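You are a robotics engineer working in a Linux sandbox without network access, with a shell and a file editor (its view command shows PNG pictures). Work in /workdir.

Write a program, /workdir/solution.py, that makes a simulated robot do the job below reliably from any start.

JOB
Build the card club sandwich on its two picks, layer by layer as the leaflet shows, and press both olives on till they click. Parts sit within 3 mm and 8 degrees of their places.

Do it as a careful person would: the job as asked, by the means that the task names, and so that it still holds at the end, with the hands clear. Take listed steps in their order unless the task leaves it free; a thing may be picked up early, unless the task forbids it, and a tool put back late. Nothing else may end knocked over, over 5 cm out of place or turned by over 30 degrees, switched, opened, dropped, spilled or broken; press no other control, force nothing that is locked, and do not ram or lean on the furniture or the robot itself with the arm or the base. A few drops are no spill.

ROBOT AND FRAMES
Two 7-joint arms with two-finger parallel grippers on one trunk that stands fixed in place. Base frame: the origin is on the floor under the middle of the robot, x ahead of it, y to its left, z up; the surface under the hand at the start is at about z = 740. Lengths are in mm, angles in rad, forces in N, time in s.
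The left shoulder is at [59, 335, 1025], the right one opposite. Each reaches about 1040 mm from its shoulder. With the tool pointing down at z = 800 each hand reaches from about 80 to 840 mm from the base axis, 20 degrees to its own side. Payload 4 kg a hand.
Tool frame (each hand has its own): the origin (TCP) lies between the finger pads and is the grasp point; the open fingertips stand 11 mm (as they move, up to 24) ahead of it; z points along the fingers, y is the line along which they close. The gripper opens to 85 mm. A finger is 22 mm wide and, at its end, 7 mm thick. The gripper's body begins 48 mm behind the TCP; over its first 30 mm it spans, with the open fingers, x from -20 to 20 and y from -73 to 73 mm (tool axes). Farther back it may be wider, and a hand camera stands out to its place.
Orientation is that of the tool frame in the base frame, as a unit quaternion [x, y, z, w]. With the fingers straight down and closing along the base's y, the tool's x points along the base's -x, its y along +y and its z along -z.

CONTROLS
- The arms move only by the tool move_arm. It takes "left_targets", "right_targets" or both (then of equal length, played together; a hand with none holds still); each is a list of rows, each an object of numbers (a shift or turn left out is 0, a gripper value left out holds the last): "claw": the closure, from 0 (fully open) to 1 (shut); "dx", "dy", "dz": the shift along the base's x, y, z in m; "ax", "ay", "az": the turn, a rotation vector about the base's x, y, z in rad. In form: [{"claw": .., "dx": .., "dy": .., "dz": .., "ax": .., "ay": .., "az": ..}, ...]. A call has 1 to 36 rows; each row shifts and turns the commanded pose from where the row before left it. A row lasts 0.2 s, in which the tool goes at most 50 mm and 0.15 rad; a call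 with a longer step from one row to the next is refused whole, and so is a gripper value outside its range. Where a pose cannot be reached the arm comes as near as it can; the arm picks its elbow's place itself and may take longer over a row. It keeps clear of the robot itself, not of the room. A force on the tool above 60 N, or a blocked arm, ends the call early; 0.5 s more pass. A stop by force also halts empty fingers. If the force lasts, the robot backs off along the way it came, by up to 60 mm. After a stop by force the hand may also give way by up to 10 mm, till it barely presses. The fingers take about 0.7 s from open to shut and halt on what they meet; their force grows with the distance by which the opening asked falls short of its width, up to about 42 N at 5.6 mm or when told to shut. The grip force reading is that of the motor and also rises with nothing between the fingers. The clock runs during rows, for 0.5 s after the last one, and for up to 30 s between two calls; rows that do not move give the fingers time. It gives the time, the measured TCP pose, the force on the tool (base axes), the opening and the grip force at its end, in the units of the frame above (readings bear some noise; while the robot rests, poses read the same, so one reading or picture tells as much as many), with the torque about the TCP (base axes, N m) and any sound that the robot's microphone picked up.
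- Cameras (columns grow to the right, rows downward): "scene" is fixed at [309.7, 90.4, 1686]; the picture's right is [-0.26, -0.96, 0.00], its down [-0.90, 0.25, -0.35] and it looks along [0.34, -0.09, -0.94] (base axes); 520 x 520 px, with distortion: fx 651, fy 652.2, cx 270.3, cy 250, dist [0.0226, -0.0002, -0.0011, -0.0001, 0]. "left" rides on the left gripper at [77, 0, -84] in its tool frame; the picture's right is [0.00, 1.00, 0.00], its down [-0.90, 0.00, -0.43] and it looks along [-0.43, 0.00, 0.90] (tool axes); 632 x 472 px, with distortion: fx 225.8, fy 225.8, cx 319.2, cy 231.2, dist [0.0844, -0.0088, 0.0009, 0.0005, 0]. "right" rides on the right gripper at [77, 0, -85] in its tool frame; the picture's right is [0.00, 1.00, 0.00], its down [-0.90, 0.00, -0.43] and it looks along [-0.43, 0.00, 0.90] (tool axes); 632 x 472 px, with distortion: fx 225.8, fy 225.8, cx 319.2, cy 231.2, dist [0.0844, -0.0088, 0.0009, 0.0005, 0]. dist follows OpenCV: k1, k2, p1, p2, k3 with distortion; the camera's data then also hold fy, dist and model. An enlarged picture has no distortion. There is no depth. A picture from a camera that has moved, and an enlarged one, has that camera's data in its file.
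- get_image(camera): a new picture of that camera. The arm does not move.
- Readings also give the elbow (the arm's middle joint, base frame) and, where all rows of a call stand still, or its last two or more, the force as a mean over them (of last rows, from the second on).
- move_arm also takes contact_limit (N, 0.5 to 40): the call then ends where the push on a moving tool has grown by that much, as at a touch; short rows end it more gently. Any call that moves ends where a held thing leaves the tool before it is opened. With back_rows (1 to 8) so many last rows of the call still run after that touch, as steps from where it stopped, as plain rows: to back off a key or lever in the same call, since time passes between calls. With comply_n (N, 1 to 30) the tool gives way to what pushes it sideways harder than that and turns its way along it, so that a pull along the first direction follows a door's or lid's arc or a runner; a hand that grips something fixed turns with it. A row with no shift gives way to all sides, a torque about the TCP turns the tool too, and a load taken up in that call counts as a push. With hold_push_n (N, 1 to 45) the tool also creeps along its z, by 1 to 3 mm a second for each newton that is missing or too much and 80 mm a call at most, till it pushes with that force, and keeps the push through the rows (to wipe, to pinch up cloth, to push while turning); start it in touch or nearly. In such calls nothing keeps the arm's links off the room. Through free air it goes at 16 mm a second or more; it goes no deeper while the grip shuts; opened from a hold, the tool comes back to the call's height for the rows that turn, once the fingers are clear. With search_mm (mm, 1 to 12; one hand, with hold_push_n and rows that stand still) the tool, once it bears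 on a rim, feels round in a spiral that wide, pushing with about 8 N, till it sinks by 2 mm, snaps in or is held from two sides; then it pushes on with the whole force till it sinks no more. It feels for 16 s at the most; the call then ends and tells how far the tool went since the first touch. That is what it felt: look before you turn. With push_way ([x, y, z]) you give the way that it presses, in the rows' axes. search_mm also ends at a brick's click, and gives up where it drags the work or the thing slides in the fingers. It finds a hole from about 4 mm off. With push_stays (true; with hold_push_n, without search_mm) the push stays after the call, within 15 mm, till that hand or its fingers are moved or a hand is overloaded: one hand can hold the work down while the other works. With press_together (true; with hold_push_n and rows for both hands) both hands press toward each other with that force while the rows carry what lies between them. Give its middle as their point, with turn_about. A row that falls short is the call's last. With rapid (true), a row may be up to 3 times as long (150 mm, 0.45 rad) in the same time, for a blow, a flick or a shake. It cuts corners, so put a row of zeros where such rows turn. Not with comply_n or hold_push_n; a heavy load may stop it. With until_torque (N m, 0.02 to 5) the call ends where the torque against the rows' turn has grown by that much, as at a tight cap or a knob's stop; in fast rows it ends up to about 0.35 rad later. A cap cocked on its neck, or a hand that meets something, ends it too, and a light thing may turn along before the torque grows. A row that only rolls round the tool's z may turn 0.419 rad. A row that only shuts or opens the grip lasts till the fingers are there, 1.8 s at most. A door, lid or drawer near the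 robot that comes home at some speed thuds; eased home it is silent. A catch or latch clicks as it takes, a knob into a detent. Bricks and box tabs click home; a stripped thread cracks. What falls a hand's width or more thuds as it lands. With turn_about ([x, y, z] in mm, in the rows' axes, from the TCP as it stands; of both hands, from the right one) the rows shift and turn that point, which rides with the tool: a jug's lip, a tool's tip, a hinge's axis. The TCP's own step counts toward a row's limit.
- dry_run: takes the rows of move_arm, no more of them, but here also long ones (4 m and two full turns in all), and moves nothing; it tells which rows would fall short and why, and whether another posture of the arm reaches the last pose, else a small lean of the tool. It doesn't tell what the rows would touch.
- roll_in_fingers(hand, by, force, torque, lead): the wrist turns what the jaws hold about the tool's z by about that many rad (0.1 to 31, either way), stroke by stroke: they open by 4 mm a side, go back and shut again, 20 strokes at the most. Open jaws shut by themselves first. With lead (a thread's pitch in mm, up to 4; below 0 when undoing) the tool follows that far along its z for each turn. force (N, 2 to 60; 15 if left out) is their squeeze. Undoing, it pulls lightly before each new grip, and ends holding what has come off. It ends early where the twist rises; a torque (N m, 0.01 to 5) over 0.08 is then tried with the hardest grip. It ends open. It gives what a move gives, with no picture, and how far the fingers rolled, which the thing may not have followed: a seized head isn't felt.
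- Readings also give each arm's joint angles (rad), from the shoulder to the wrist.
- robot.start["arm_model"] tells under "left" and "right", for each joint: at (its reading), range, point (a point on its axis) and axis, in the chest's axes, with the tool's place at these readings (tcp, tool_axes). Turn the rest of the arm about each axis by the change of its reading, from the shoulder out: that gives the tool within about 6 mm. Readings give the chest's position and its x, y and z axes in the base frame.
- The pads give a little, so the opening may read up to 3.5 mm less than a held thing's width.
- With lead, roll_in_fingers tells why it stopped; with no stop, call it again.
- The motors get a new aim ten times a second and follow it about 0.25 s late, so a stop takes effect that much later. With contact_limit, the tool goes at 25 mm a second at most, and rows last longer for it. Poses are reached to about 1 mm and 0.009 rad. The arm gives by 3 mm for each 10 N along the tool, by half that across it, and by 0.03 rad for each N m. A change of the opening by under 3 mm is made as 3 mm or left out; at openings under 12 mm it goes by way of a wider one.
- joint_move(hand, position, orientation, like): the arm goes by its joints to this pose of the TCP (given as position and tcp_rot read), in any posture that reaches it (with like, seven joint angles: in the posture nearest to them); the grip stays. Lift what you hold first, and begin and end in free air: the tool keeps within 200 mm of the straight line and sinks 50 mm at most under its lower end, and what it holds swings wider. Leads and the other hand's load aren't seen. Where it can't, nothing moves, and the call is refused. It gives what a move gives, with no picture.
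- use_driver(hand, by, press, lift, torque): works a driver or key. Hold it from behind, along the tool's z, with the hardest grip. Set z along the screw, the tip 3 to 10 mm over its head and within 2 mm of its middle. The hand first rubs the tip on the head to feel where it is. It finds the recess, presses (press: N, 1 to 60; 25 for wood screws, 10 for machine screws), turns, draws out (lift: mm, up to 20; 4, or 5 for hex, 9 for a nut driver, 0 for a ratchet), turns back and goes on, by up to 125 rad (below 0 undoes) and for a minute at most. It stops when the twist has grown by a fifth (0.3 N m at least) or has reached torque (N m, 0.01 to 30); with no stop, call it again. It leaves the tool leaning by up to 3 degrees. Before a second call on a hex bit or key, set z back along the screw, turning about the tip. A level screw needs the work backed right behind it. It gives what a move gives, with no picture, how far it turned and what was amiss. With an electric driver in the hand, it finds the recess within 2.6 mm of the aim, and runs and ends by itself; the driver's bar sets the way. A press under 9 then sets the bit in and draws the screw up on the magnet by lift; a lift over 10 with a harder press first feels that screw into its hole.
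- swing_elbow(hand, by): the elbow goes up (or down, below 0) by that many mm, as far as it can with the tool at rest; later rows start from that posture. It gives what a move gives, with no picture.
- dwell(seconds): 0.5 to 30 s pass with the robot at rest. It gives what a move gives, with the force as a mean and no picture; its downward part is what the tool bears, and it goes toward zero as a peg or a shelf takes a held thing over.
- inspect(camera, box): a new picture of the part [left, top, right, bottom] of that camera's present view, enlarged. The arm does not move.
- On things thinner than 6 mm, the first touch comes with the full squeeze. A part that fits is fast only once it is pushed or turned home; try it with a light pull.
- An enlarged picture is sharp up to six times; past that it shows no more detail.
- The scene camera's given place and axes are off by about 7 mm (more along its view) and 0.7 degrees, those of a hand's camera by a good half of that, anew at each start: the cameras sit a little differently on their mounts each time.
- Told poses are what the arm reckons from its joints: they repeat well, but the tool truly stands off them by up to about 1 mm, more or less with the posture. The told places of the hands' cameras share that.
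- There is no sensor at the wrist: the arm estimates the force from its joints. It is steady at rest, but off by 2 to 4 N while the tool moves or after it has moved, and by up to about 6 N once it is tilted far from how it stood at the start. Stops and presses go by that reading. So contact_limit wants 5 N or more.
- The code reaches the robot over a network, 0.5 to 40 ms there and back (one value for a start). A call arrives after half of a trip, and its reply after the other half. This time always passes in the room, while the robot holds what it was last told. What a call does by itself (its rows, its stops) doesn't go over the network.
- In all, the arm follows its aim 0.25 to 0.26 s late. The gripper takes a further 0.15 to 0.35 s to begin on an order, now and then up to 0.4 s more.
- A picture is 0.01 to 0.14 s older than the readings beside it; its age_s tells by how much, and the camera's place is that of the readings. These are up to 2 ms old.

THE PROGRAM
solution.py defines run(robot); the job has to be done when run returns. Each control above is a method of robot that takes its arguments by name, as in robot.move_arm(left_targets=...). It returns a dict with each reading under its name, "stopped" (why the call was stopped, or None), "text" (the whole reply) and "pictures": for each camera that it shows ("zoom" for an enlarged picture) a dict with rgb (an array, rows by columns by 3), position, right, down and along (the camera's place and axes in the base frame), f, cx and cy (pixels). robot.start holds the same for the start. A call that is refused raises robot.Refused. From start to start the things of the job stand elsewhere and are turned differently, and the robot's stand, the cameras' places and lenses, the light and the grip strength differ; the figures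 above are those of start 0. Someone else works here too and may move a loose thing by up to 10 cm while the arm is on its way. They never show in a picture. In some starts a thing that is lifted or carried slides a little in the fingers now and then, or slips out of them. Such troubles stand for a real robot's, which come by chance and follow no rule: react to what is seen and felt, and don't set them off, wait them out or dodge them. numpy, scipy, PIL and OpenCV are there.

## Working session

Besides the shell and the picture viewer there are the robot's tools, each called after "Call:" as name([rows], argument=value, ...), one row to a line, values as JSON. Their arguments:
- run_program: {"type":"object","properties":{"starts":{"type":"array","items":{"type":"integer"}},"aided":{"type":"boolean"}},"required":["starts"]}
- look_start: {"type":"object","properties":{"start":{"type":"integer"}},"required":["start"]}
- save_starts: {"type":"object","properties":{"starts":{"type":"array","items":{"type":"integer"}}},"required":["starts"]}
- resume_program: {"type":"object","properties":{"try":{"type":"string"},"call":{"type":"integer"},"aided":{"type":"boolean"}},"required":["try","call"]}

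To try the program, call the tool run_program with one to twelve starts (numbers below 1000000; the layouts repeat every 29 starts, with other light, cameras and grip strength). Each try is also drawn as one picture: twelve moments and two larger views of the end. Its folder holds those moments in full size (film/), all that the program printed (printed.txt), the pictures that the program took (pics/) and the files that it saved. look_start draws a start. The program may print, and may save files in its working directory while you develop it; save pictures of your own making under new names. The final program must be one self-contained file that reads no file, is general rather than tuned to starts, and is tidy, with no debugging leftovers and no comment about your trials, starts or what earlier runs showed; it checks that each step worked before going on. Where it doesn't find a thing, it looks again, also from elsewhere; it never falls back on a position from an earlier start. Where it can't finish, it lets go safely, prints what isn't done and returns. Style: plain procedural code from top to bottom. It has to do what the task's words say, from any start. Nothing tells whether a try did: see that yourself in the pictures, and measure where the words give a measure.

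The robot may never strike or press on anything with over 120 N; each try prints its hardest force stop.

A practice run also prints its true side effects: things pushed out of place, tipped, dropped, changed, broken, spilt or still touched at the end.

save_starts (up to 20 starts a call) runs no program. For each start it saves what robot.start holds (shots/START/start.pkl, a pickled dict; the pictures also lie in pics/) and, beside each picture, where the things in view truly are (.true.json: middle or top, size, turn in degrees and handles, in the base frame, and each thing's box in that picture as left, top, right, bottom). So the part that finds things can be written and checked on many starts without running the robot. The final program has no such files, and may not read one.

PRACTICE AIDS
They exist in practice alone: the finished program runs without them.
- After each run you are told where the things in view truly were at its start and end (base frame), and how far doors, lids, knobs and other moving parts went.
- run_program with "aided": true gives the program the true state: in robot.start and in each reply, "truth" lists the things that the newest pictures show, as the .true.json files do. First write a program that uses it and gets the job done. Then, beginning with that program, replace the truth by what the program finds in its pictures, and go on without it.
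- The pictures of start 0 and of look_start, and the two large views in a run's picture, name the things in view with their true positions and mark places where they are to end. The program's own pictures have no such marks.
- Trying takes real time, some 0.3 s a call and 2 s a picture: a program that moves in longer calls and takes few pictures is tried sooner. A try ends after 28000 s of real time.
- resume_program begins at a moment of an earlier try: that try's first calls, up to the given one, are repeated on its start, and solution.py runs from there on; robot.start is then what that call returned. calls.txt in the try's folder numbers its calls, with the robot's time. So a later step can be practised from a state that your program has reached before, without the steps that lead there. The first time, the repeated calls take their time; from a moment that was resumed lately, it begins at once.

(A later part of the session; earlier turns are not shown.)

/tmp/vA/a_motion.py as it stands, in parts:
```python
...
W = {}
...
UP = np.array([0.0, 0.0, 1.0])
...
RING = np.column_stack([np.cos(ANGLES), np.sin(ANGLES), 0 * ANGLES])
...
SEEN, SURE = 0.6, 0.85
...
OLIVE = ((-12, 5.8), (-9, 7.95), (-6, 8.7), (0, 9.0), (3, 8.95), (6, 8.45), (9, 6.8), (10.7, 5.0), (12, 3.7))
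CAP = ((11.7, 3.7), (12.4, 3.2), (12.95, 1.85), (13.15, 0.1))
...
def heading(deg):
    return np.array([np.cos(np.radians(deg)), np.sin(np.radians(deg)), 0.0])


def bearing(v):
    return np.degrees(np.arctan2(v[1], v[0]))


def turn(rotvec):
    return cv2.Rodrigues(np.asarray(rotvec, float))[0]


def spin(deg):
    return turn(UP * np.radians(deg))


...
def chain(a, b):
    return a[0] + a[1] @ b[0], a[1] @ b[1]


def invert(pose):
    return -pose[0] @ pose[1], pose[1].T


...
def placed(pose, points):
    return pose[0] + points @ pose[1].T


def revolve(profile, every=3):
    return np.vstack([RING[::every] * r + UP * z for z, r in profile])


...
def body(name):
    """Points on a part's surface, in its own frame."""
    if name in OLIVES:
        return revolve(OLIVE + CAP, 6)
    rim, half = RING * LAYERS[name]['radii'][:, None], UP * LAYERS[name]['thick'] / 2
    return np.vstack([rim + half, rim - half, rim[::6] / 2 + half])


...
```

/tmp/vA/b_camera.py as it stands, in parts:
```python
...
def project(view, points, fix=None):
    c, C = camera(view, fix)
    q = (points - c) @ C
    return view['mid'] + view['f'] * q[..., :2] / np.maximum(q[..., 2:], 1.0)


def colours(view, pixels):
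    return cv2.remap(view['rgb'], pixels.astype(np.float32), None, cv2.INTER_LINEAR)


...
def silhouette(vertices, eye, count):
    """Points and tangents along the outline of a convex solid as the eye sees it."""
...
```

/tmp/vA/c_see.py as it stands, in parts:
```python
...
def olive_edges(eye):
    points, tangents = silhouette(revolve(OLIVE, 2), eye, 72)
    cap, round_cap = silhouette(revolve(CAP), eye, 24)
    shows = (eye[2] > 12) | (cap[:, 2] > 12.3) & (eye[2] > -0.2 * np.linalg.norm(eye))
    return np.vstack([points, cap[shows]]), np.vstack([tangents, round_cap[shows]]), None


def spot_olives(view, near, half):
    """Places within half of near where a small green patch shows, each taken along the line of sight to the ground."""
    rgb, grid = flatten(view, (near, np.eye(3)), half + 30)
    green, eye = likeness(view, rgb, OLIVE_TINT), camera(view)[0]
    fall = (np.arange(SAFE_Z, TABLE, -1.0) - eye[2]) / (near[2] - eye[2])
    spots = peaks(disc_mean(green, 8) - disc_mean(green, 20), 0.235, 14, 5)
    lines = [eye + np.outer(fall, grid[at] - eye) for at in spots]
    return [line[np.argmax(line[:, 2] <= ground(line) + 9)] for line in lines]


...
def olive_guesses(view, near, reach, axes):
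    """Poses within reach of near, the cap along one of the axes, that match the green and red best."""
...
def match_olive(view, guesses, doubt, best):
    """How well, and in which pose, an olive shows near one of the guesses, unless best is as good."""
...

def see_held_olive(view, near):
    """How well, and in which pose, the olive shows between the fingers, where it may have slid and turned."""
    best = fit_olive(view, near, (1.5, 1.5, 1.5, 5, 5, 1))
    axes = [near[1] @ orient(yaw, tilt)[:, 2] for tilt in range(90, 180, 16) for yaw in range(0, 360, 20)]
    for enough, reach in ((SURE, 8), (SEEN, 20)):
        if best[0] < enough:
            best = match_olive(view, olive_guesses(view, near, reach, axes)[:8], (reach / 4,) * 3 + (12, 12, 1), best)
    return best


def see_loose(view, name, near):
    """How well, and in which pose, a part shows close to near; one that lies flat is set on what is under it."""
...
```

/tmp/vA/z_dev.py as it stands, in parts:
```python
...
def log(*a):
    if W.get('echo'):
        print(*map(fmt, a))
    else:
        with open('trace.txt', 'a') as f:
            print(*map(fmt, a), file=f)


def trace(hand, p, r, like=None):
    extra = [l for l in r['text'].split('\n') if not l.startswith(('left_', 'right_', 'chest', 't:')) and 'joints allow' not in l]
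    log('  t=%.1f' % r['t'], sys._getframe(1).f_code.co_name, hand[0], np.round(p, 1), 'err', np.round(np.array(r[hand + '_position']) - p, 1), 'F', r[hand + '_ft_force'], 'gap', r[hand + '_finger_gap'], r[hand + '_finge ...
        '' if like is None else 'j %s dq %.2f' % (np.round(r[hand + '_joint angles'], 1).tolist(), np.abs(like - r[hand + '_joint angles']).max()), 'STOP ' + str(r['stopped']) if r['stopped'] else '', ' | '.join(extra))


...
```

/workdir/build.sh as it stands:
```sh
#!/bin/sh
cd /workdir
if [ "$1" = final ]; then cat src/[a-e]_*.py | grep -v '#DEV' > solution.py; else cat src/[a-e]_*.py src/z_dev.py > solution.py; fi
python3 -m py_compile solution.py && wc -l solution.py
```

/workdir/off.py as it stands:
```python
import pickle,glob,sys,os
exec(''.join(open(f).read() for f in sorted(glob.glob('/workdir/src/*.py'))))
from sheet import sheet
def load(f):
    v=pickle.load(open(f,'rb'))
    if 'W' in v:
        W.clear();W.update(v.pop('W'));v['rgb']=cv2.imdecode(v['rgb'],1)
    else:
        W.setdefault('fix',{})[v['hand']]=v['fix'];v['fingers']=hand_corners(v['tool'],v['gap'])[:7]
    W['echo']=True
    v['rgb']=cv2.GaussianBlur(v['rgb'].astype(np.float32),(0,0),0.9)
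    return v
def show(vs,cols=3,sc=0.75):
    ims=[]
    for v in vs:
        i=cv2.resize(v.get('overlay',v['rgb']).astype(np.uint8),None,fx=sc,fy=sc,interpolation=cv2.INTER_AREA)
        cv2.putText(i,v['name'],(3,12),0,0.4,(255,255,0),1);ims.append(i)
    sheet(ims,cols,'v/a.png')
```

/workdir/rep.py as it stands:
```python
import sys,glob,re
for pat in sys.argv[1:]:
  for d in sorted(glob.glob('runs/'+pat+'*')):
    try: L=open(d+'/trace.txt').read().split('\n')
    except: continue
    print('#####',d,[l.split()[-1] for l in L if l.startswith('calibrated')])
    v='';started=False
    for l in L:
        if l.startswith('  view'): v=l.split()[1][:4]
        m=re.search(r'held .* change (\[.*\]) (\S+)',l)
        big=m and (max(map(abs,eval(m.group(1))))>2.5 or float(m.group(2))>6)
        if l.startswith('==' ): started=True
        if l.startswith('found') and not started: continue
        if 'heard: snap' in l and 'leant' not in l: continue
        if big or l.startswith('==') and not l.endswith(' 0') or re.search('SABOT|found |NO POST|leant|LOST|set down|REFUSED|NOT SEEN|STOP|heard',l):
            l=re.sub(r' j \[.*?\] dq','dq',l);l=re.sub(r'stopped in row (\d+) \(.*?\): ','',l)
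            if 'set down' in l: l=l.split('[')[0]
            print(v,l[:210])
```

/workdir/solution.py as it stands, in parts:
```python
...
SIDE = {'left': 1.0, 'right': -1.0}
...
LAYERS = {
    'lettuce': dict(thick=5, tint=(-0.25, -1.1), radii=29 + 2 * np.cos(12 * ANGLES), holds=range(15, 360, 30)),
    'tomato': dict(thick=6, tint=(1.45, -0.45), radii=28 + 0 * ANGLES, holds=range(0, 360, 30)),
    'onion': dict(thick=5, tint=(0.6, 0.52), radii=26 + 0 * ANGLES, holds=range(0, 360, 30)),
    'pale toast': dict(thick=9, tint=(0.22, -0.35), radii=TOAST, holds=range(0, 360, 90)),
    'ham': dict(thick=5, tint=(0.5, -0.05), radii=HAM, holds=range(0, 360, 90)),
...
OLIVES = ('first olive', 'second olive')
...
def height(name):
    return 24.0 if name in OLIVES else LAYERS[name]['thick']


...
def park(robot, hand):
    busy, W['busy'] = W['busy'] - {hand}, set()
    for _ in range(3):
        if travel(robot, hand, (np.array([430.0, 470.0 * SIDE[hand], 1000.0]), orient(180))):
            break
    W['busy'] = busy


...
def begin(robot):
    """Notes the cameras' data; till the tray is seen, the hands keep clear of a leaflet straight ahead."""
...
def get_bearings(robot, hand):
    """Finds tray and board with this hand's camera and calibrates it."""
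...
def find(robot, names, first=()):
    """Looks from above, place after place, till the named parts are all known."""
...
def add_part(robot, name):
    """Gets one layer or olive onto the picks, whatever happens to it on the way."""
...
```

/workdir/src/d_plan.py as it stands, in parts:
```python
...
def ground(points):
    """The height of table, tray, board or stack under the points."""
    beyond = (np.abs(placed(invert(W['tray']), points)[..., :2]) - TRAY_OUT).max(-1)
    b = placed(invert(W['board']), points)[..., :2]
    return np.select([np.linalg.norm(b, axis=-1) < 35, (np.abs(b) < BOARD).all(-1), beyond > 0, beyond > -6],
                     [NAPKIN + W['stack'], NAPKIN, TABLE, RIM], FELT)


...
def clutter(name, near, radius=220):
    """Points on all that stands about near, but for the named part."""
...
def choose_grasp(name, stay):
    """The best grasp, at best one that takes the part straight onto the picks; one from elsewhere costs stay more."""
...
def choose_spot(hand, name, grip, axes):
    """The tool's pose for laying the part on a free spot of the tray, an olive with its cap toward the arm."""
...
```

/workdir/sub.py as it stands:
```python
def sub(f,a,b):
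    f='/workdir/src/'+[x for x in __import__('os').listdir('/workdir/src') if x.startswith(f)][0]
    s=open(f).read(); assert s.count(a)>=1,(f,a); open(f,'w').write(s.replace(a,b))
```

View /workdir/v/a.png

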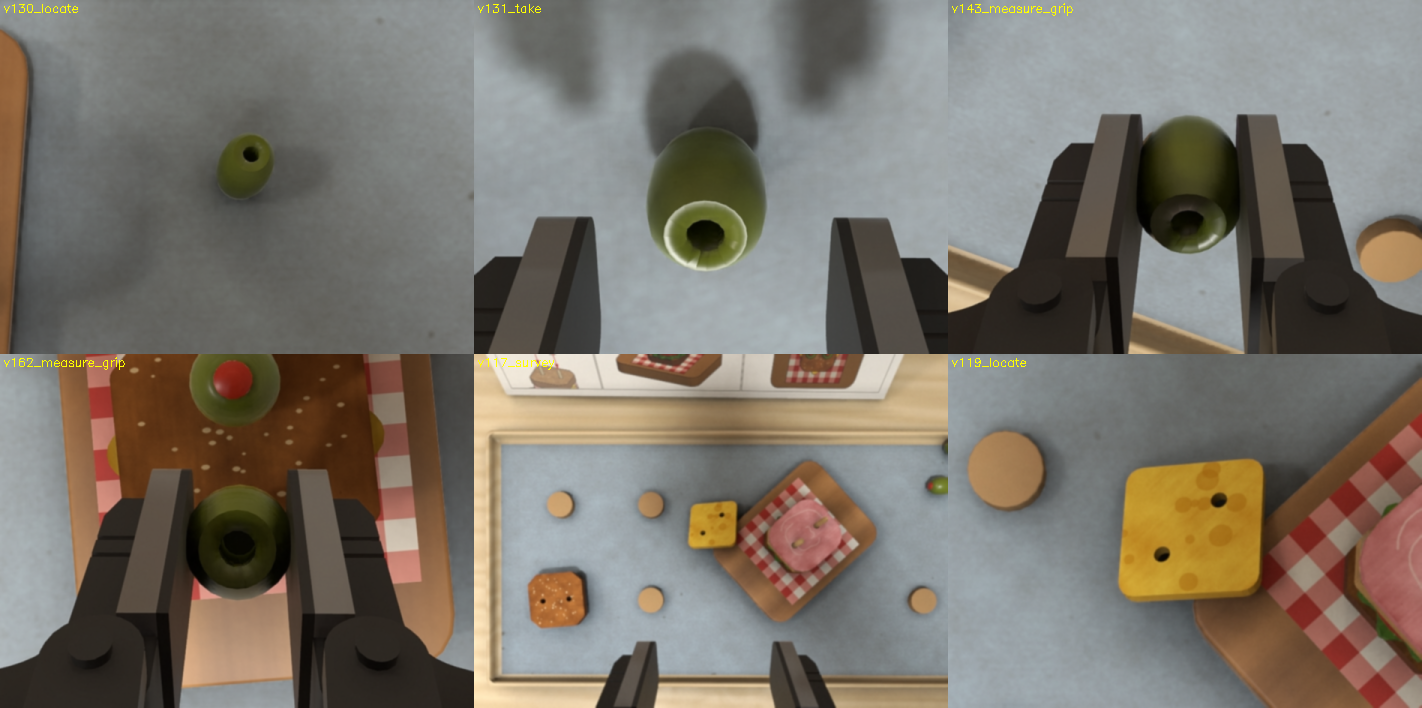

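```bash
cd /workdir; rm -rf src_031; cp -r src src_031; python3 - <<'E'
from sub import sub
sub('c_', '''def olive_edges(eye):
    points, tangents = silhouette(revolve(OLIVE, 2), eye, 72)
    cap, round_cap = silhouette(revolve(CAP), eye, 24)
    shows = (eye[2] > 12) | (cap[:, 2] > 12.3) & (eye[2] > -0.2 * np.linalg.norm(eye))
    return np.vstack([points, cap[shows]]), np.vstack([tangents, round_cap[shows]]), None
''', '''def olive_edges(eye):
    """The outline, and the rim of the cap or of the hole, whichever shows."""
    points, tangents = silhouette(revolve(OLIVE, 2), eye, 72)
    end, round_end = silhouette(revolve(CAP if eye[2] > -0.5 * np.linalg.norm(eye) else HOLE), eye, 24)
    shows = (eye[2] > 12) | (end[:, 2] < 0) | (end[:, 2] > 12.3) & (eye[2] > -0.2 * np.linalg.norm(eye))
    return np.vstack([points, end[shows]]), np.vstack([tangents, round_end[shows]]), None
''')
sub('a_', "PICK = ((0, 2.5)", "HOLE = ((-12, 2.7),)\nPICK = ((0, 2.5)")
sub('c_', '''        axes = [heading(a) for a in range(0, 360, 15)] + [UP]
        quality, (p, R) = match_olive(view, olive_guesses(view, near, 10, axes)[:1], (4, 4, 4, 8, 8, 1), (0.0, near))
        level = UP if R[2, 2] > 0.7 else heading(bearing(R[:, 2]))
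''', '''        axes = [heading(a) for a in range(0, 360, 15)] + [UP, -UP]
        quality, (p, R) = match_olive(view, olive_guesses(view, near, 10, axes)[:2], (4, 4, 4, 8, 8, 1), (0.0, near))
        level = UP * np.sign(R[2, 2]) if abs(R[2, 2]) > 0.7 else heading(bearing(R[:, 2]))
''')
sub('c_', '''        p, R = p + ray * drop / ray[2], flat
    return quality * (p[2] > ground(p) - 1), (p, R)
''', '''        p, R = p + ray * drop / ray[2], flat
    surface = placed((p, R), body(name))
    sunk = max(ground(surface).min() - surface[:, 2].min(), 0)
    return quality * (p[2] > ground(p) - 1), (p + ray * sunk / ray[2], R)
''')
sub('d_', '''    points = clutter(name, W['tray'][0], 400)
    best = (np.inf, None)
''', '''    points, best = clutter(name, W['tray'][0], 400), (np.inf, None)
    upside_down = (axes @ grip[1].T)[2, 2] < -0.7
    axes = axes @ turn([0, 0.6 * upside_down, 0])
''')
sub('d_', '''    """The tool's pose for laying the part on a free spot of the tray, an olive with its cap toward the arm."""
''', '''    """The tool's pose for laying the part on a free spot of the tray.

    An olive is laid with its cap toward the arm; one that stood on its cap is tipped so that it falls over.
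    """
''')
E
./build.sh; cat > t25.py <<'E'
import glob,re,pickle,sys,numpy as np,cv2,time
from multiprocessing import Pool
def mk(d):
    g={}; exec(''.join(open(f).read() for f in sorted(glob.glob(d+'/*.py'))),g); g['log']=g['note']=lambda *a:None; return g
G=[mk('src_031'),mk('src')]
def pose_of(g,m):
    z=g['unit'](eval(m.group(3))); return np.array(eval(m.group(1))),g['swing'](g['UP'],z)
def work(d):
    L=open(d+'/trace.txt').read().split('\n');cur=None;out=[];first=False
    for l in L:
        if l.startswith('== '): cur=l[3:].rsplit(' ',1)[0]
        if l.startswith('  view'): vn=l.split()[1];first=True
        m=re.search(r'fit fit_olive (\S+) (\[.*?\]) yaw \S+ z (\[.*?\]) moved (\[.*?\])',l)
        if m and first and re.search('take|locate|measure',vn):
            first=False
            v=pickle.load(open(d+'/'+vn+'.pkl','rb'));v['rgb']=cv2.GaussianBlur(cv2.imdecode(v['rgb'],1).astype(np.float32),(0,0),0.9)
            for g in G: g['W'].clear();g['W'].update(v['W'])
            g=G[0];near=np.array(eval(m.group(2)))-eval(m.group(4)),g['swing'](g['UP'],g['unit'](eval(m.group(3))))
            res=[g['see_held_olive'](v,near) if 'measure' in vn else g['see_loose'](v,'first olive',near) for g in G]
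            out.append((d[5:],vn,res[0][0],res[1][0],np.linalg.norm(res[0][1][0]-res[1][1][0]),np.degrees(np.arccos(np.clip(res[0][1][1][:,2]@res[1][1][1][:,2],-1,1))),np.round(res[0][1][1][:,2],2),np.round(res[1][1][1][:,2],2),round(res[1][1][0][2],1)))
    return out
if __name__=='__main__':
    R=sum(Pool(4).map(work,sorted(sum((glob.glob('runs/%s*'%a) for a in sys.argv[1:]),[]))),[])
    print(len(R),'seen old/new',sum(r[2]>.6 for r in R),sum(r[3]>.6 for r in R))
    for r in R:
        if (r[2]>.6)!=(r[3]>.6) or r[3]>.6 and (r[4]>1 or r[5]>5 or r[3]<r[2]-0.1): print(*r[:2],'%.2f %.2f  d %.2f a %.1f'%r[2:6],*r[6:])
E
time OMP_NUM_THREADS=1 python3 t25.py 023 024 025 029 030 031 | cut -c1-150
```

```text
1380 solution.py
668 seen old/new 663 666
023_start414102 v024_locate 0.90 0.77  d 0.04 a 0.3 [0.99 0.13 0.  ] [0.99 0.14 0.  ] 754.0
024_start577914 v025_locate 0.65 0.88  d 0.80 a 178.2 [0.2  0.98 0.  ] [-0.23 -0.97  0.  ] 754.0
024_start62081 v022_locate 0.81 0.74  d 0.18 a 5.8 [ 0.04 -1.   -0.  ] [-0.06 -1.   -0.  ] 749.0
024_start90222 v025_locate 0.68 0.78  d 0.82 a 177.8 [ 0.3   0.95 -0.  ] [-0.34 -0.94 -0.  ] 748.8
025_start303777 v028_locate 0.82 0.90  d 1.44 a 169.7 [0.04 1.   0.  ] [-0.22 -0.97 -0.  ] 753.9
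025_start64967 v069_measure_grip 0.89 0.88  d 3.18 a 91.4 [-0.07 -0.16 -0.99] [-1.    0.02  0.09] 870.1
025_start658011 v021_locate 0.96 0.85  d 0.01 a 0.8 [ 0.89 -0.45 -0.  ] [ 0.9  -0.44  0.  ] 754.0
025_start993573 v076_measure_grip 1.00 0.93  d 2.10 a 98.7 [ 0.23 -0.07 -0.97] [-1.    0.05 -0.08] 869.1
029_start109674 v024_locate 0.93 0.81  d 0.01 a 0.3 [ 0.71 -0.7  -0.  ] [ 0.71 -0.7   0.  ] 754.0
029_start109674 v025_locate 0.94 0.80  d 0.03 a 1.2 [0.89 0.45 0.  ] [0.88 0.47 0.  ] 754.0
029_start144034 v071_measure_grip 0.91 0.93  d 1.32 a 6.4 [ 0.06 -0.04  1.  ] [ 0.13 -0.12  0.98] 854.1
029_start36181 v025_locate 0.90 0.80  d 0.09 a 0.2 [ 0.86  0.51 -0.  ] [0.86 0.52 0.  ] 748.9
029_start630160 v022_locate 0.94 0.83  d 0.03 a 0.3 [ 0.57 -0.82 -0.  ] [ 0.58 -0.82 -0.  ] 753.8
029_start895773 v020_locate 0.88 0.68  d 0.14 a 4.8 [ 0.03 -1.    0.  ] [-0.06 -1.    0.  ] 749.0
030_start895773 v020_locate 0.84 0.67  d 0.16 a 3.6 [ 0.03 -1.    0.  ] [-0.03 -1.    0.  ] 749.0
031_start36181 v125_measure_grip 0.98 0.92  d 1.22 a 3.9 [0.86 0.51 0.07] [0.85 0.52 0.  ] 870.0
031_start36181 v130_locate 0.90 0.92  d 3.24 a 45.8 [ 0.64 -0.32 -0.7 ] [ 0.  0. -1.] 758.2
031_start36181 v131_take 0.86 0.85  d 3.63 a 66.1 [-0.84  0.36 -0.41] [ 0.  0. -1.] 758.2
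031_start36181 v132_measure_grip 0.94 0.74  d 9.01 a 64.3 [-0.91  0.37 -0.21] [-0.22  0.09 -0.97] 874.5
031_start36181 v133_take 0.39 1.00  d 3.43 a 73.5 [-0.96 -0.03 -0.28] [-0.  0. -1.] 758.2
031_start36181 v136_locate 0.68 0.98  d 6.39 a 90.0 [ 0.93 -0.37 -0.  ] [-0.  0. -1.] 758.2
031_start36181 v141_locate 0.31 0.83  d 4.24 a 90.0 [-0.93 -0.37  0.  ] [-0.  0. -1.] 758.2
031_start36181 v142_take 0.96 0.97  d 1.68 a 64.1 [-0.8  -0.41 -0.44] [-0.  0. -1.] 758.2
031_start36181 v143_measure_grip 0.94 0.89  d 7.94 a 62.6 [-0.88 -0.43 -0.23] [-0.22 -0.1  -0.97] 874.1
031_start36181 v144_take 1.00 0.99  d 2.89 a 87.7 [ 0.91  0.42 -0.04] [-0.  0. -1.] 758.2
031_start36181 v145_take 0.97 0.97  d 2.72 a 78.5 [-0.9 -0.4 -0.2] [-0.  0. -1.] 758.2
031_start36181 v146_take 0.97 0.96  d 3.18 a 86.7 [ 0.93  0.36 -0.06] [-0.  0. -1.] 758.2
031_start36181 v147_take 0.99 0.96  d 2.53 a 77.3 [-0.92 -0.32 -0.22] [-0.  0. -1.] 758.2
031_start36181 v148_measure_grip 0.96 0.83  d 5.66 a 84.5 [-0.95 -0.28  0.14] [-0.22 -0.11 -0.97] 872.2
031_start36181 v149_take 0.94 0.98  d 2.89 a 86.4 [ 0.96  0.27 -0.06] [-0.  0. -1.] 758.2
031_start36181 v150_take 0.99 0.98  d 2.52 a 78.4 [-0.95 -0.22 -0.2 ] [-0.  0. -1.] 758.2
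031_start36181 v151_take 1.00 0.99  d 3.16 a 87.9 [ 0.98  0.19 -0.04] [-0.  0. -1.] 758.2
031_start36181 v152_take 1.00 0.98  d 2.80 a 79.2 [-0.97 -0.14 -0.19] [-0.  0. -1.] 758.2
031_start36181 v153_measure_grip 0.98 0.79  d 5.86 a 84.1 [-0.98 -0.12  0.13] [-0.23 -0.02 -0.97] 871.4
031_start36181 v154_take 0.92 0.94  d 3.44 a 85.0 [ 0.99  0.1  -0.09] [-0.  0. -1.] 758.2
031_start36181 v155_take 0.96 0.98  d 2.47 a 79.6 [-0.98 -0.04 -0.18] [-0.  0. -1.] 758.2
031_start36181 v156_take 0.94 0.94  d 2.88 a 88.3 [ 1.    0.01 -0.03] [-0.  0. -1.] 758.2
031_start36181 v157_take 0.94 0.98  d 2.83 a 80.7 [-0.99  0.05 -0.16] [-0.  0. -1.] 758.2
031_start36181 v158_measure_grip 1.00 0.90  d 4.69 a 86.4 [-0.98  0.06  0.17] [-0.23 -0.   -0.97] 873.1
031_start36181 v159_take 0.90 1.00  d 1.15 a 180.0 [0. 0. 1.] [ 0.  0. -1.] 758.2
031_start36181 v190_take 0.83 0.83  d 4.10 a 64.5 [-0.9   0.03 -0.43] [ 0.  0. -1.] 758.2
031_start36181 v191_measure_grip 0.93 0.91  d 3.91 a 82.1 [-0.99  0.07 -0.12] [-0.02 -0.   -1.  ] 873.1
031_start36181 v192_take 0.99 0.99  d 3.04 a 89.0 [ 0.97  0.25 -0.02] [-0.  0. -1.] 758.2
031_start36181 v193_take 0.58 0.98  d 1.83 a 73.4 [-0.96 -0.   -0.29] [-0.  0. -1.] 758.2
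031_start36181 v194_measure_grip 0.94 0.93  d 2.18 a 76.5 [-0.96 -0.16 -0.22] [-0.01 -0.   -1.  ] 870.8
031_start36181 v195_take 0.94 0.94  d 3.26 a 86.5 [ 0.99  0.13 -0.06] [-0.  0. -1.] 758.2
031_start36181 v196_take 0.97 0.96  d 3.33 a 78.8 [-0.98 -0.07 -0.19] [-0.  0. -1.] 758.2
031_start36181 v197_take 0.93 0.94  d 2.91 a 86.8 [ 1.    0.05 -0.06] [-0.  0. -1.] 758.2
031_start36181 v198_take 0.99 0.97  d 2.51 a 79.9 [-0.98  0.02 -0.18] [-0.  0. -1.] 758.2
031_start36181 v199_measure_grip 0.91 0.83  d 5.88 a 83.3 [-0.99  0.07  0.12] [-0.24 -0.02 -0.97] 871.6
real	1m1.938s
user	1m58.716s
sys	0m1.081s
```

```bash
cd /workdir; python3 - <<'E'
from sub import sub
sub('c_', "eye[2] > -0.5 * np.linalg.norm(eye) else HOLE", "eye[2] > -0.68 * np.linalg.norm(eye) else HOLE")
E
./build.sh; OMP_NUM_THREADS=1 python3 t25.py 022 023 024 025 028 029 030 031 | cut -c1-150 | awk '!/031_start36181 v1[3-9]/ || !/\[ ?-?0\. +-?0\. +-1\.\]|-0\.97\] 87|-1\.  \] 87/'; cat > t21.py <<'E'
exec(open('off.py').read())
vs=[load(glob.glob('runs/'+f+'*.pkl')[0]) for f in ('025_start64967/v069','025_start993573/v076','024_start577914/v025','024_start90222/v025','025_start303777/v028','029_start895773/v020')]
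show(vs,3,0.6)
E
python3 t21.py; for a in 025_start64967/trace.txt 025_start993573/trace.txt; do awk '/view v0(69|76)_measure/{f=1} f&&/held|fit_olive/{print; if(/held/&&!/fit_olive/) f=0}' runs/$a | cut -c1-150 | head -8; echo; done
```

```text
1380 solution.py
839 seen old/new 831 834
022_start32 v024_locate 0.65 0.82  d 0.86 a 178.0 [0.31 0.95 0.  ] [-0.34 -0.94 -0.  ] 748.9
022_start32 v026_locate 0.69 0.84  d 0.89 a 177.7 [ 0.31  0.95 -0.  ] [-0.34 -0.94  0.  ] 749.0
024_start577914 v025_locate 0.65 0.88  d 0.80 a 178.2 [0.2  0.98 0.  ] [-0.23 -0.97  0.  ] 754.0
024_start90222 v025_locate 0.68 0.78  d 0.82 a 177.8 [ 0.3   0.95 -0.  ] [-0.34 -0.94 -0.  ] 748.8
025_start303777 v028_locate 0.82 0.90  d 1.44 a 169.7 [0.04 1.   0.  ] [-0.22 -0.97 -0.  ] 753.9
025_start64967 v069_measure_grip 0.89 0.88  d 3.18 a 91.4 [-0.07 -0.16 -0.99] [-1.    0.02  0.09] 870.1
028_start438585 v078_measure_grip 0.95 0.90  d 2.17 a 9.5 [ 0.91  0.38 -0.19] [ 0.89  0.46 -0.04] 870.4
028_start90222 v025_locate 0.67 0.81  d 0.86 a 178.0 [0.31 0.95 0.  ] [-0.34 -0.94  0.  ] 749.0
030_start630160 v022_locate 0.90 0.86  d 7.19 a 90.0 [ 0.57 -0.82 -0.  ] [ 0.  0. -1.] 758.2
031_start36181 v125_measure_grip 0.98 0.92  d 1.22 a 3.9 [0.86 0.51 0.07] [0.85 0.52 0.  ] 870.0
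031_start36181 v132_measure_grip 0.94 0.86  d 1.81 a 84.1 [-0.91  0.37 -0.21] [ 0.1  -0.05 -0.99] 867.6
031_start36181 v153_measure_grip 0.98 0.98  d 1.26 a 4.3 [-0.98 -0.12  0.13] [-0.97 -0.12  0.2 ] 868.7
031_start36181 v156_take 0.94 0.89  d 10.00 a 1.7 [ 1.    0.01 -0.03] [ 1.    0.02 -0.  ] 754.0
031_start36181 v192_take 0.99 0.99  d 10.44 a 1.0 [ 0.97  0.25 -0.02] [ 0.97  0.25 -0.  ] 753.9
031_start36181 v199_measure_grip 0.91 0.96  d 2.85 a 89.8 [-0.99  0.07  0.12] [-0.13 -0.03 -0.99] 869.3
    fit fit_olive see_held_olive [763.8, -176.2, 869.9] yaw 48.1 z [-0.74, 0.67, 0.0] moved [0.58, -0.49, 0.68] hit 23 / 57
    fit fit_olive match_olive [768.8, -176.3, 870.6] yaw 97.5 z [-0.05, -0.14, -0.99] moved [-0.04, -0.17, 0.63] hit 40 / 62
    fit fit_olive match_olive [768.9, -176.5, 869.8] yaw 97.6 z [-0.06, -0.18, -0.98] moved [0.08, -0.28, -0.76] hit 50 / 59
    fit fit_olive match_olive [765.8, -176.0, 871.1] yaw 108.0 z [-0.68, -0.07, -0.73] moved [-1.41, 0.48, 1.36] hit 30 / 58
    fit fit_olive match_olive [765.1, -175.4, 871.9] yaw 103.1 z [-0.76, 0.01, -0.65] moved [-0.76, 0.57, 0.81] hit 46 / 51
    fit fit_olive match_olive [768.9, -176.7, 871.5] yaw 61.5 z [0.54, 0.48, -0.69] moved [0.13, -0.98, 1.56] hit 23 / 47
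    fit fit_olive match_olive [768.9, -176.8, 870.7] yaw 61.6 z [0.6, 0.43, -0.67] moved [-0.01, -0.16, -0.78] hit 42 / 54
    fit fit_olive match_olive [765.8, -174.4, 872.8] yaw 93.0 z [-0.55, 0.22, -0.81] moved [-1.45, 0.54, 3.04] hit 22 / 50

    fit fit_olive see_held_olive [724.3, -305.3, 867.5] yaw -0.7 z [0.01, 1.0, -0.03] moved [-0.64, -1.06, -0.49] hit 76 / 78
  held first olive [-0.9, -0.6, 19.2] yaw 90.6 z [0.97, 0.01, -0.23] change [-0.9, -0.64, 0.74] 1.9
    fit fit_olive see_held_olive [760.5, -322.1, 868.3] yaw -45.0 z [-0.69, -0.72, -0.02] moved [-0.27, 0.36, -0.3] hit 21 / 39
    fit fit_olive match_olive [760.3, -322.2, 868.8] yaw -95.5 z [-1.0, 0.04, -0.06] moved [-0.43, 0.32, 0.16] hit 44 / 47
    fit fit_olive match_olive [760.3, -322.2, 868.7] yaw -95.6 z [-1.0, 0.04, -0.06] moved [-0.02, 0.01, -0.03] hit 47 / 47
  held second olive [-0.1, -0.3, 15.2] yaw 95.1 z [-1.0, -0.03, 0.06] change [-0.45, -0.32, -0.13] 46.78
```

View /workdir/v/a.png

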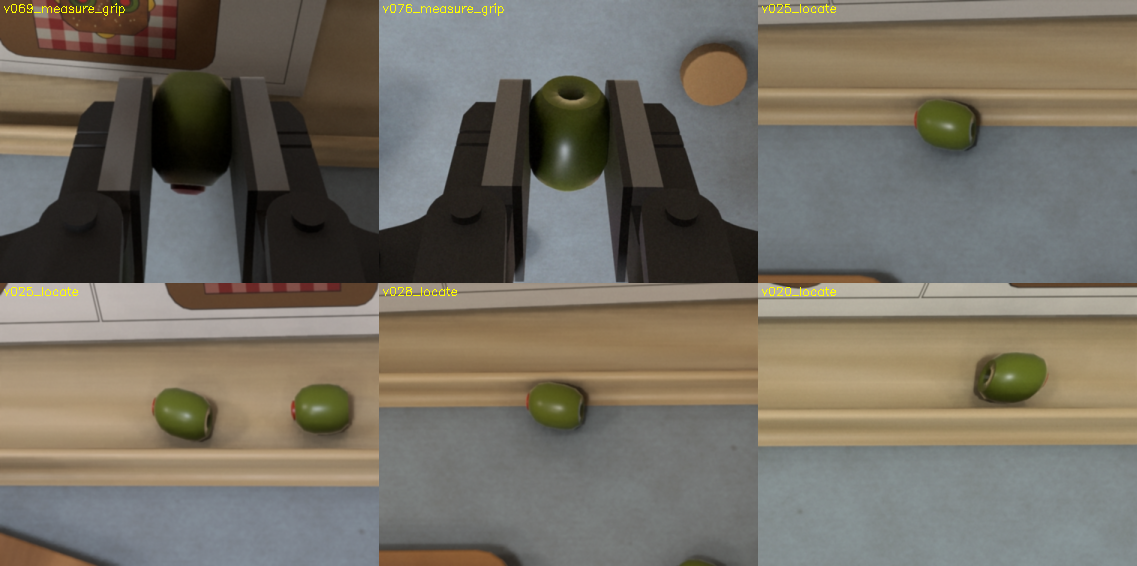

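```bash
cd /workdir; python3 - <<'E'
from sub import sub
s=open('src/c_see.py').read(); o=open('src_031/c_see.py').read()
cut=lambda t:t[t.index('def olive_edges'):t.index('def spot_olives')]
open('src/c_see.py','w').write(s.replace(cut(s),cut(o)))
sub('a_', "HOLE = ((-12, 2.7),)\n", "")
sub('c_', '''        axes = [heading(a) for a in range(0, 360, 15)] + [UP, -UP]
        quality, (p, R) = match_olive(view, olive_guesses(view, near, 10, axes)[:2], (4, 4, 4, 8, 8, 1), (0.0, near))
''', '''        quality, (p, R) = match_olive(view, olive_guesses(view, near, 10, [-UP]), (4, 4, 4, 1, 1, 1), (0.0, near))
        if quality < SEEN or not shows_hole(view, (p, R)):
            guesses = olive_guesses(view, near, 10, [heading(a) for a in range(0, 360, 15)] + [UP])
            quality, (p, R) = match_olive(view, guesses[:1], (4, 4, 4, 8, 8, 1), (0.0, near))
''')
sub('c_', '''def see_held_olive(view, near):
''', '''def shows_hole(view, pose):
    """Whether the picture is dark where an olive in that pose has its hole."""
    rings = placed(pose, np.array([RING * radius - 12 * UP for radius in (1.5, 4.3)]))
    hole, end = colours(view, project(view, rings))[..., 1]
    log('    hole', round(float(np.percentile(hole, 80) / np.percentile(end, 20)), 2))  #DEV
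    return np.percentile(hole, 80) < 0.75 * np.percentile(end, 20)


def see_held_olive(view, near):
''')
E
./build.sh; sed -i "s/g\['log'\]=g\['note'\]=lambda \*a:None; return g/g['note']=lambda *a:None; g['H']=[]; g['log']=lambda *a:g['H'].append(a[1]) if 'hole' in a[0] else None; return g/; s/round(res\[1\]\[1\]\[0\]\[2\],1)))/round(res[1][1][0][2],1),G[1]['H'][:])); G[1]['H'].clear()/" t25.py; cat >> t25.py <<'E'
    print(sorted((r[-1][0],r[0][:3]+r[1][:4]) for r in R if r[-1])[:60])
E
OMP_NUM_THREADS=1 python3 t25.py 022 023 024 025 028 029 030 031 | cut -c1-1500 | awk '!/^031_start36181 v1[3-9]/ || !/\[ ?-?0\. +-?0\. +-1\.\]/'
```

```text
1388 solution.py
839 seen old/new 831 834
022_start38 v078_take 1.00 1.00  d 1.35 a 180.0 [0. 0. 1.] [ 0. -0. -1.] 758.2 [0.61]
023_start953993 v077_take 1.00 1.00  d 1.32 a 180.0 [0. 0. 1.] [ 0. -0. -1.] 758.2 [0.69]
024_start593021 v077_take 1.00 0.99  d 2.02 a 180.0 [ 0. -0.  1.] [ 0.  0. -1.] 758.2 [0.58]
025_start611416 v077_take 1.00 1.00  d 1.32 a 180.0 [0. 0. 1.] [ 0.  0. -1.] 758.2 [0.58]
029_start324084 v077_take 1.00 1.00  d 1.31 a 180.0 [0. 0. 1.] [ 0. -0. -1.] 758.2 [0.63]
031_start324084 v111_locate 0.99 1.00  d 1.29 a 180.0 [0. 0. 1.] [-0.  0. -1.] 829.2 [0.7]
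031_start324084 v112_take 0.98 0.99  d 1.33 a 180.0 [-0.  0.  1.] [ 0.  0. -1.] 829.2 [0.65]
031_start324084 v119_take 1.00 1.00  d 1.33 a 180.0 [0. 0. 1.] [ 0. -0. -1.] 758.2 [0.62]
031_start324084 v123_locate 0.95 0.96  d 1.32 a 180.0 [ 0. -0.  1.] [ 0.  0. -1.] 829.2 [0.75]
031_start324084 v124_take 0.98 0.99  d 1.32 a 180.0 [ 0. -0.  1.] [ 0. -0. -1.] 829.2 [0.62]
[(0.13, '031v159'), (0.23, '031v190'), (0.25, '031v131'), (0.26, '031v130'), (0.3, '031v193'), (0.37, '031v136'), (0.38, '031v133'), (0.38, '031v155'), (0.38, '031v157'), (0.39, '031v196'), (0.39, '031v198'), (0.4, '031v141'), (0.4, '031v142'), (0.41, '031v152'), (0.42, '031v150'), (0.44, '031v144'), (0.46, '031v146'), (0.48, '031v192'), (0.53, '031v149'), (0.53, '031v151'), (0.55, '031v145'), (0.56, '031v156'), (0.57, '031v147'), (0.58, '024v077'), (0.58, '025v077'), (0.6, '031v195'), (0.61, '022v078'), (0.62, '031v119'), (0.62, '031v124'), (0.63, '029v077'), (0.65, '031v112'), (0.69, '023v077'), (0.7, '031v111'), (0.73, '031v197'), (0.75, '031v123'), (0.77, '025v077'), (0.77, '030v118'), (0.78, '031v154'), (0.81, '022v026'), (0.81, '022v075'), (0.82, '031v129'), (0.84, '024v075'), (0.86, '031v027'), (0.86, '031v105'), (0.86, '031v107'), (0.87, '023v027'), (0.87, '029v027'), (0.87, '031v119'), (0.88, '023v025'), (0.88, '030v025'), (0.9, '030v119'), (0.93, '025v025'), (0.94, '024v025'), (0.94, '025v027'), (0.94, '031v025'), (0.95, '024v025'), (0.95, '029v075'), (0.96, '029v025'), (0.98, '024v080'), (0.98, '030v112')]
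```

```bash
cd /workdir; python3 - <<'E'
from sub import sub
sub('c_', "colours(view, project(view, rings))[..., 1]", "colours(view, project(view, rings)).max(2)")
sub('c_', "< 0.75 * np.percentile(end, 20)", "< 0.7 * np.percentile(end, 20)")
E
./build.sh; OMP_NUM_THREADS=1 python3 t25.py 022 023 024 025 028 029 030 031 | cut -c1-900 | awk '!/^031_start36181 v1[3-9]/ || !/\[ ?-?0\. +-?0\. +-1\.\]/'
cat > t24.py <<'E'
exec(open('off.py').read())
note=lambda *a:None
v=load('runs/031_start519568/v095_locate.pkl'); W['echo']=False; log0=log; log=lambda *a:None
q,pose=see_loose(v,'cheese',(np.array([682,-57,753.]),spin(-46))); log=log0; W['echo']=True; log(q,pose)
W['parts']['cheese']=pose; plan=choose_grasp('cheese',0)
v=load(glob.glob('runs/031_start36181/v131*.pkl')[0])
q,pose=see_loose(v,'second olive',W['parts']['second olive']); log(q,pose);W['parts']['second olive']=pose; plan=choose_grasp('second olive',0)
grip=chain(invert(pose),plan['pose']); s=choose_spot(plan['hand'],'second olive',grip,plan['pose'][1]); log(s,chain(s,invert(grip)))
E
python3 t24.py
```

```text
1388 solution.py
839 seen old/new 831 834
[(0.15, '031v159'), (0.23, '031v190'), (0.25, '031v131'), (0.26, '031v130'), (0.3, '031v193'), (0.37, '031v136'), (0.38, '031v133'), (0.4, '031v141'), (0.4, '031v155'), (0.4, '031v157'), (0.4, '031v198'), (0.41, '031v142'), (0.41, '031v196'), (0.42, '031v152'), (0.43, '031v150'), (0.46, '031v144'), (0.47, '031v192'), (0.48, '031v146'), (0.52, '031v151'), (0.53, '031v149'), (0.55, '031v156'), (0.56, '031v145'), (0.58, '031v147'), (0.59, '031v195'), (0.72, '031v197'), (0.77, '031v154'), (0.95, '029v075'), (0.98, '024v080'), (0.98, '030v112'), (0.98, '031v118'), (0.99, '022v071'), (1.0, '022v072'), (1.0, '022v080'), (1.0, '023v070'), (1.0, '029v075'), (1.01, '023v077'),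 (1.01, '025v080'), (1.02, '024v075'), (1.02, '024v082'), (1.02, '028v070'), (1.02, '030v140'), (1.03, '024v077'), (1.03, '025v068'), (1.04, '023v077'), (1.04, '024v070'), (1.04, '025v074'), (1.05, '024v075'), (1.05, '025v071
0.91 [680.8, -57.0, 759.2] yaw -45.8 z [0.24, 0.26, 0.94]
  grasp cheese 53.72 left [680.1, -52.1, 777.1] yaw 1.4 z [0.04, -0.26, -0.96] 51.05
    olive 0.75
    hole 0.25
0.75 [697.5, -163.8, 758.2] yaw 143.9 z [0.0, 0.0, -1.0]
  grasp second olive 62.68 right [697.5, -163.8, 773.0] yaw -18.5 z [-0.0, 0.0, -1.0] 17.94
[691.7, -191.7, 770.8] yaw -78.5 z [0.11, -0.55, -0.83] [693.4, -199.9, 758.5] yaw 80.4 z [0.11, -0.55, -0.83]
```

```bash
cd /workdir; python3 - <<'E'
from sub import sub
sub('c_', "< 0.7 * np.percentile(end, 20)", "< 0.8 * np.percentile(end, 20)")
E
./build.sh; cat > t_res.py <<'E'


def run(robot):
    class Start: pass
    s = Start(); s.start = dict(robot.start)
    s.start['pictures'] = {h: robot.get_image(camera=h)['pictures'][h] for h in SIDE}
    begin(s)
    for hand in SIDE:
        park(robot, hand)
    to_do = (list(LAYERS) + list(OLIVES))[DONE:]
    W['stack'] += sum(height(n) for n in list(LAYERS)[:DONE])
    W['topped'] = TOPPED
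    print(get_bearings(robot, 'right'), get_bearings(robot, 'left'))
    find(robot, to_do[1:])
    while to_do and add_part(robot, to_do[0]):
        to_do.pop(0)
    for hand in list(W['busy']):
        park(robot, hand)
    print('left:', to_do)
E
cat t_res.py >> solution.py; echo "DONE, TOPPED = 8, [-1.0]" >> solution.py; awk '/SABOTAGE second olive/{f=1} f&&/t=/{print; if(++n>2) exit}' runs/031_start36181/trace.txt | cut -c1-60; awk '/SABOTAGE second olive/{f=1} f&&/t=/{print $1; exit}' runs/031_start36181/trace.txt; grep -n " 7[5-9][0-9]\.[0-9] s" runs/031_start36181/calls.txt | sed -n '1,60p' | cut -d: -f2 | tr '\n' ';'; echo; grep " 5[01][0-9]\.[0-9] s" runs/031_start519568/calls.txt | tr '\n' ';'
```

```text
1388 solution.py
  t=809.5 claw r [631.2, -92.1, 886.5] err [0.0, 0.0, 0.0] F
  t=811.0 claw r [631.2, -92.1, 886.5] err [0.0, 0.0, 0.0] F
  t=812.6 cross r [521.2, -92.1, 1010.0] err [-0.1, 0.1, 0.2
t=809.5
398 751.2 s move_arm;399 752.8 s move_arm;400 753.9 s move_arm;401 755.8 s move_arm;402 755.8 s inspect;403 760.5 s joint_move;404 765.1 s joint_move;405 770.0 s move_arm;406 771.7 s move_arm;407 772.9 s move_arm;408 774.8 s move_arm;409 776.3 s move_arm;410 781.0 s joint_move;411 785.5 s joint_move;412 789.5 s move_arm;413 789.5 s inspect;414 791.3 s move_arm;415 792.9 s move_arm;416 794.0 s move_arm;417 795.9 s move_arm;418 795.9 s inspect;
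268 506.7 s joint_move;269 507.6 s move_arm;270 509.1 s move_arm;271 510.2 s move_arm;272 514.6 s joint_move;273 514.7 s inspect;274 514.8 s inspect;275 515.1 s inspect;276 516.0 s joint_move;277 516.0 s inspect;278 516.1 s inspect;279 516.5 s inspect;280 517.3 s joint_move;281 517.3 s inspect;282 517.5 s inspect;283 517.8 s inspect;284 518.6 s joint_move;285 518.6 s inspect;286 518.8 s inspect;287 519.1 s inspect;288 519.9 s joint_move;289 519.9 s inspect;
```

```bash
cd /workdir; grep " 8[01][0-9]\.[0-9] s" runs/031_start36181/calls.txt | tr '\n' ';'; grep "seat first olive" runs/031_start36181/trace.txt | tail -1
```

```text
419 801.9 s joint_move;420 808.1 s joint_move;421 809.5 s move_arm;422 811.0 s move_arm;423 812.6 s joint_move;424 812.6 s inspect;425 812.8 s inspect;426 812.9 s inspect;427 816.5 s move_arm;428 819.5 s joint_move;  seat first olive 19.05 [-14.0, 0.0, 68.3] yaw -150.0 z [0.0, 0.0, 1.0]
```

Call:
resume_program(try="031_start36181", call=423)

```text
start 36181: the program ran to its end; ended at 1152 s after 154 calls; force stops 0; side effects: none; picture: runs/032_start36181/film.png
truly, at the start (base frame, mm): sandwich board with two picks middle [671.0, -30.0, 788.0], turned 176.0 degrees; card lettuce leaf middle [705.0, -290.0, 755.0], turned -82.0 degrees; card tomato round middle [600.0, 110.0, 756.0], turned -102.0 degrees; card onion round middle [600.0, -190.0, 755.0], turned -75.0 degrees; pale card toast middle [705.0, 210.0, 757.0], turned -96.0 degrees; thick card ham middle [600.0, -290.0, 755.0], turned -80.0 degrees; thick card cheese middle [705.0, 110.0, 755.0], turned -104.0 degrees; seeded card toast middle [600.0, 210.0, 757.0], turned -85.0 degrees; wooden olive middle [804.0, -150.0, 749.0], turned 32.0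 degrees; wooden olive middle [806.0, -246.0, 749.0], turned -56.0 degrees; sandwich project tray middle [645.0, -40.0, 748.0], turned -90.0 degrees
truly, at the end (base frame, mm): sandwich board with two picks middle [671.0, -29.0, 788.0], turned 176.0 degrees; card lettuce leaf middle [671.0, -29.0, 774.0], turned -4.0 degrees; pale card toast middle [671.0, -29.0, 792.0], turned -4.0 degrees; thick card ham middle [671.0, -29.0, 799.0], turned -4.0 degrees; thick card cheese middle [671.0, -29.0, 804.0], turned 176.0 degrees; seeded card toast middle [672.0, -29.0, 811.0], turned 177.0 degrees; wooden olive middle [657.0, -28.0, 830.0], turned -15.0 degrees
True True
left: []
```

```bash
cd /workdir; python3 rep.py 032 | cut -c1-140; ./build.sh; cat t_res.py >> solution.py; echo "DONE, TOPPED = 5, []" >> solution.py
```

```text
##### runs/032_start36181 ['0.62', '0.5']
v016 found second olive [660.0, -124.0, 753.9] yaw 32.2 z [-0.53, 0.85, 0.0]
v017   t=930.9 move r [660.8, -124.7, 771.7] err [1.6, 3.2, 11.5] F [1.0, 1.2, 1.7] gap 30.8 0.1  STOP the force on the tool changed by as m
v017 == second olive 1
v020 found second olive [659.6, -124.0, 753.9] yaw 32.4 z [-0.54, 0.84, 0.0]
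v021   t=957.9 move r [660.6, -124.8, 771.7] err [1.5, 3.5, 11.5] F [1.5, -0.1, 2.2] gap 30.8 0.1  STOP the force on the tool changed by as 
v021 == second olive 2
v024 found second olive [659.7, -124.0, 753.9] yaw 32.4 z [-0.54, 0.84, 0.0]
v025   t=981.2 move r [660.3, -123.6, 769.7] err [1.1, 0.4, 15.5] F [0.9, -0.2, 1.5] gap 30.8 0.0  STOP the force on the tool changed by as 
v025 == second olive 3
v028 found second olive [659.7, -124.1, 753.9] yaw 32.4 z [-0.54, 0.84, 0.0]
v029   t=1004.8 move r [660.7, -124.4, 771.7] err [1.5, 3.7, 11.4] F [1.3, 1.6, -0.4] gap 30.8 0.1  STOP the force on the tool changed by as
v029 == second olive 4
v032 found second olive [659.7, -124.2, 753.9] yaw 32.4 z [-0.54, 0.84, 0.0]
v033   t=1034.2 move r [660.5, -123.9, 771.7] err [2.4, -2.1, 14.4] F [-0.5, -0.6, -0.8] gap 30.8 0.0  STOP the force on the tool changed by
v033 == second olive 5
v036 found second olive [659.7, -124.0, 753.9] yaw 32.3 z [-0.53, 0.85, 0.0]
v038 set down second olive 
v038   t=1074.0 move r [572.8, -300.3, 769.1] err [0.4, -0.3, 7.8] F [0.1, -0.3, 0.4] gap 25.6 29.0  STOP the force on the tool changed by a
v038 == second olive 6
1388 solution.py
```

Call:
resume_program(try="031_start519568", call=272)

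```text
start 519568: the program ran to its end; ended at 878 s after 189 calls; force stops 0; side effects: none; picture: runs/033_start519568/film.png
truly, at the start (base frame, mm): sandwich board with two picks middle [663.0, -146.0, 788.0], turned 132.0 degrees; card lettuce leaf middle [705.0, -390.0, 755.0], turned -82.0 degrees; card tomato round middle [600.0, 10.0, 756.0], turned -102.0 degrees; card onion round middle [600.0, -290.0, 755.0], turned -75.0 degrees; pale card toast middle [705.0, 110.0, 757.0], turned -96.0 degrees; thick card ham middle [600.0, -390.0, 755.0], turned -80.0 degrees; thick card cheese middle [705.0, 10.0, 755.0], turned -104.0 degrees; seeded card toast middle [600.0, 110.0, 757.0], turned -85.0 degrees; wooden olive middle [726.0, -306.0, 754.0], turned 0.0 degrees; wooden olive middle [765.0, -324.0, 754.0], turned 135.0 degrees; sandwich project tray middle [645.0, -140.0, 748.0], turned -90.0 degrees
truly, at the end (base frame, mm): sandwich board with two picks middle [665.0, -147.0, 788.0], turned 132.0 degrees; card lettuce leaf middle [664.0, -147.0, 774.0], turned -48.0 degrees; pale card toast middle [664.0, -147.0, 792.0], turned -48.0 degrees; thick card ham middle [664.0, -147.0, 799.0], turned 132.0 degrees; thick card cheese middle [664.0, -147.0, 804.0], turned 132.0 degrees; seeded card toast middle [664.0, -147.0, 811.0], turned 132.0 degrees; wooden olive middle [674.0, -157.0, 830.0], turned -61.0 degrees; wooden olive middle [655.0, -136.0, 830.0], turned -165.0 degrees
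True True
left: []
```

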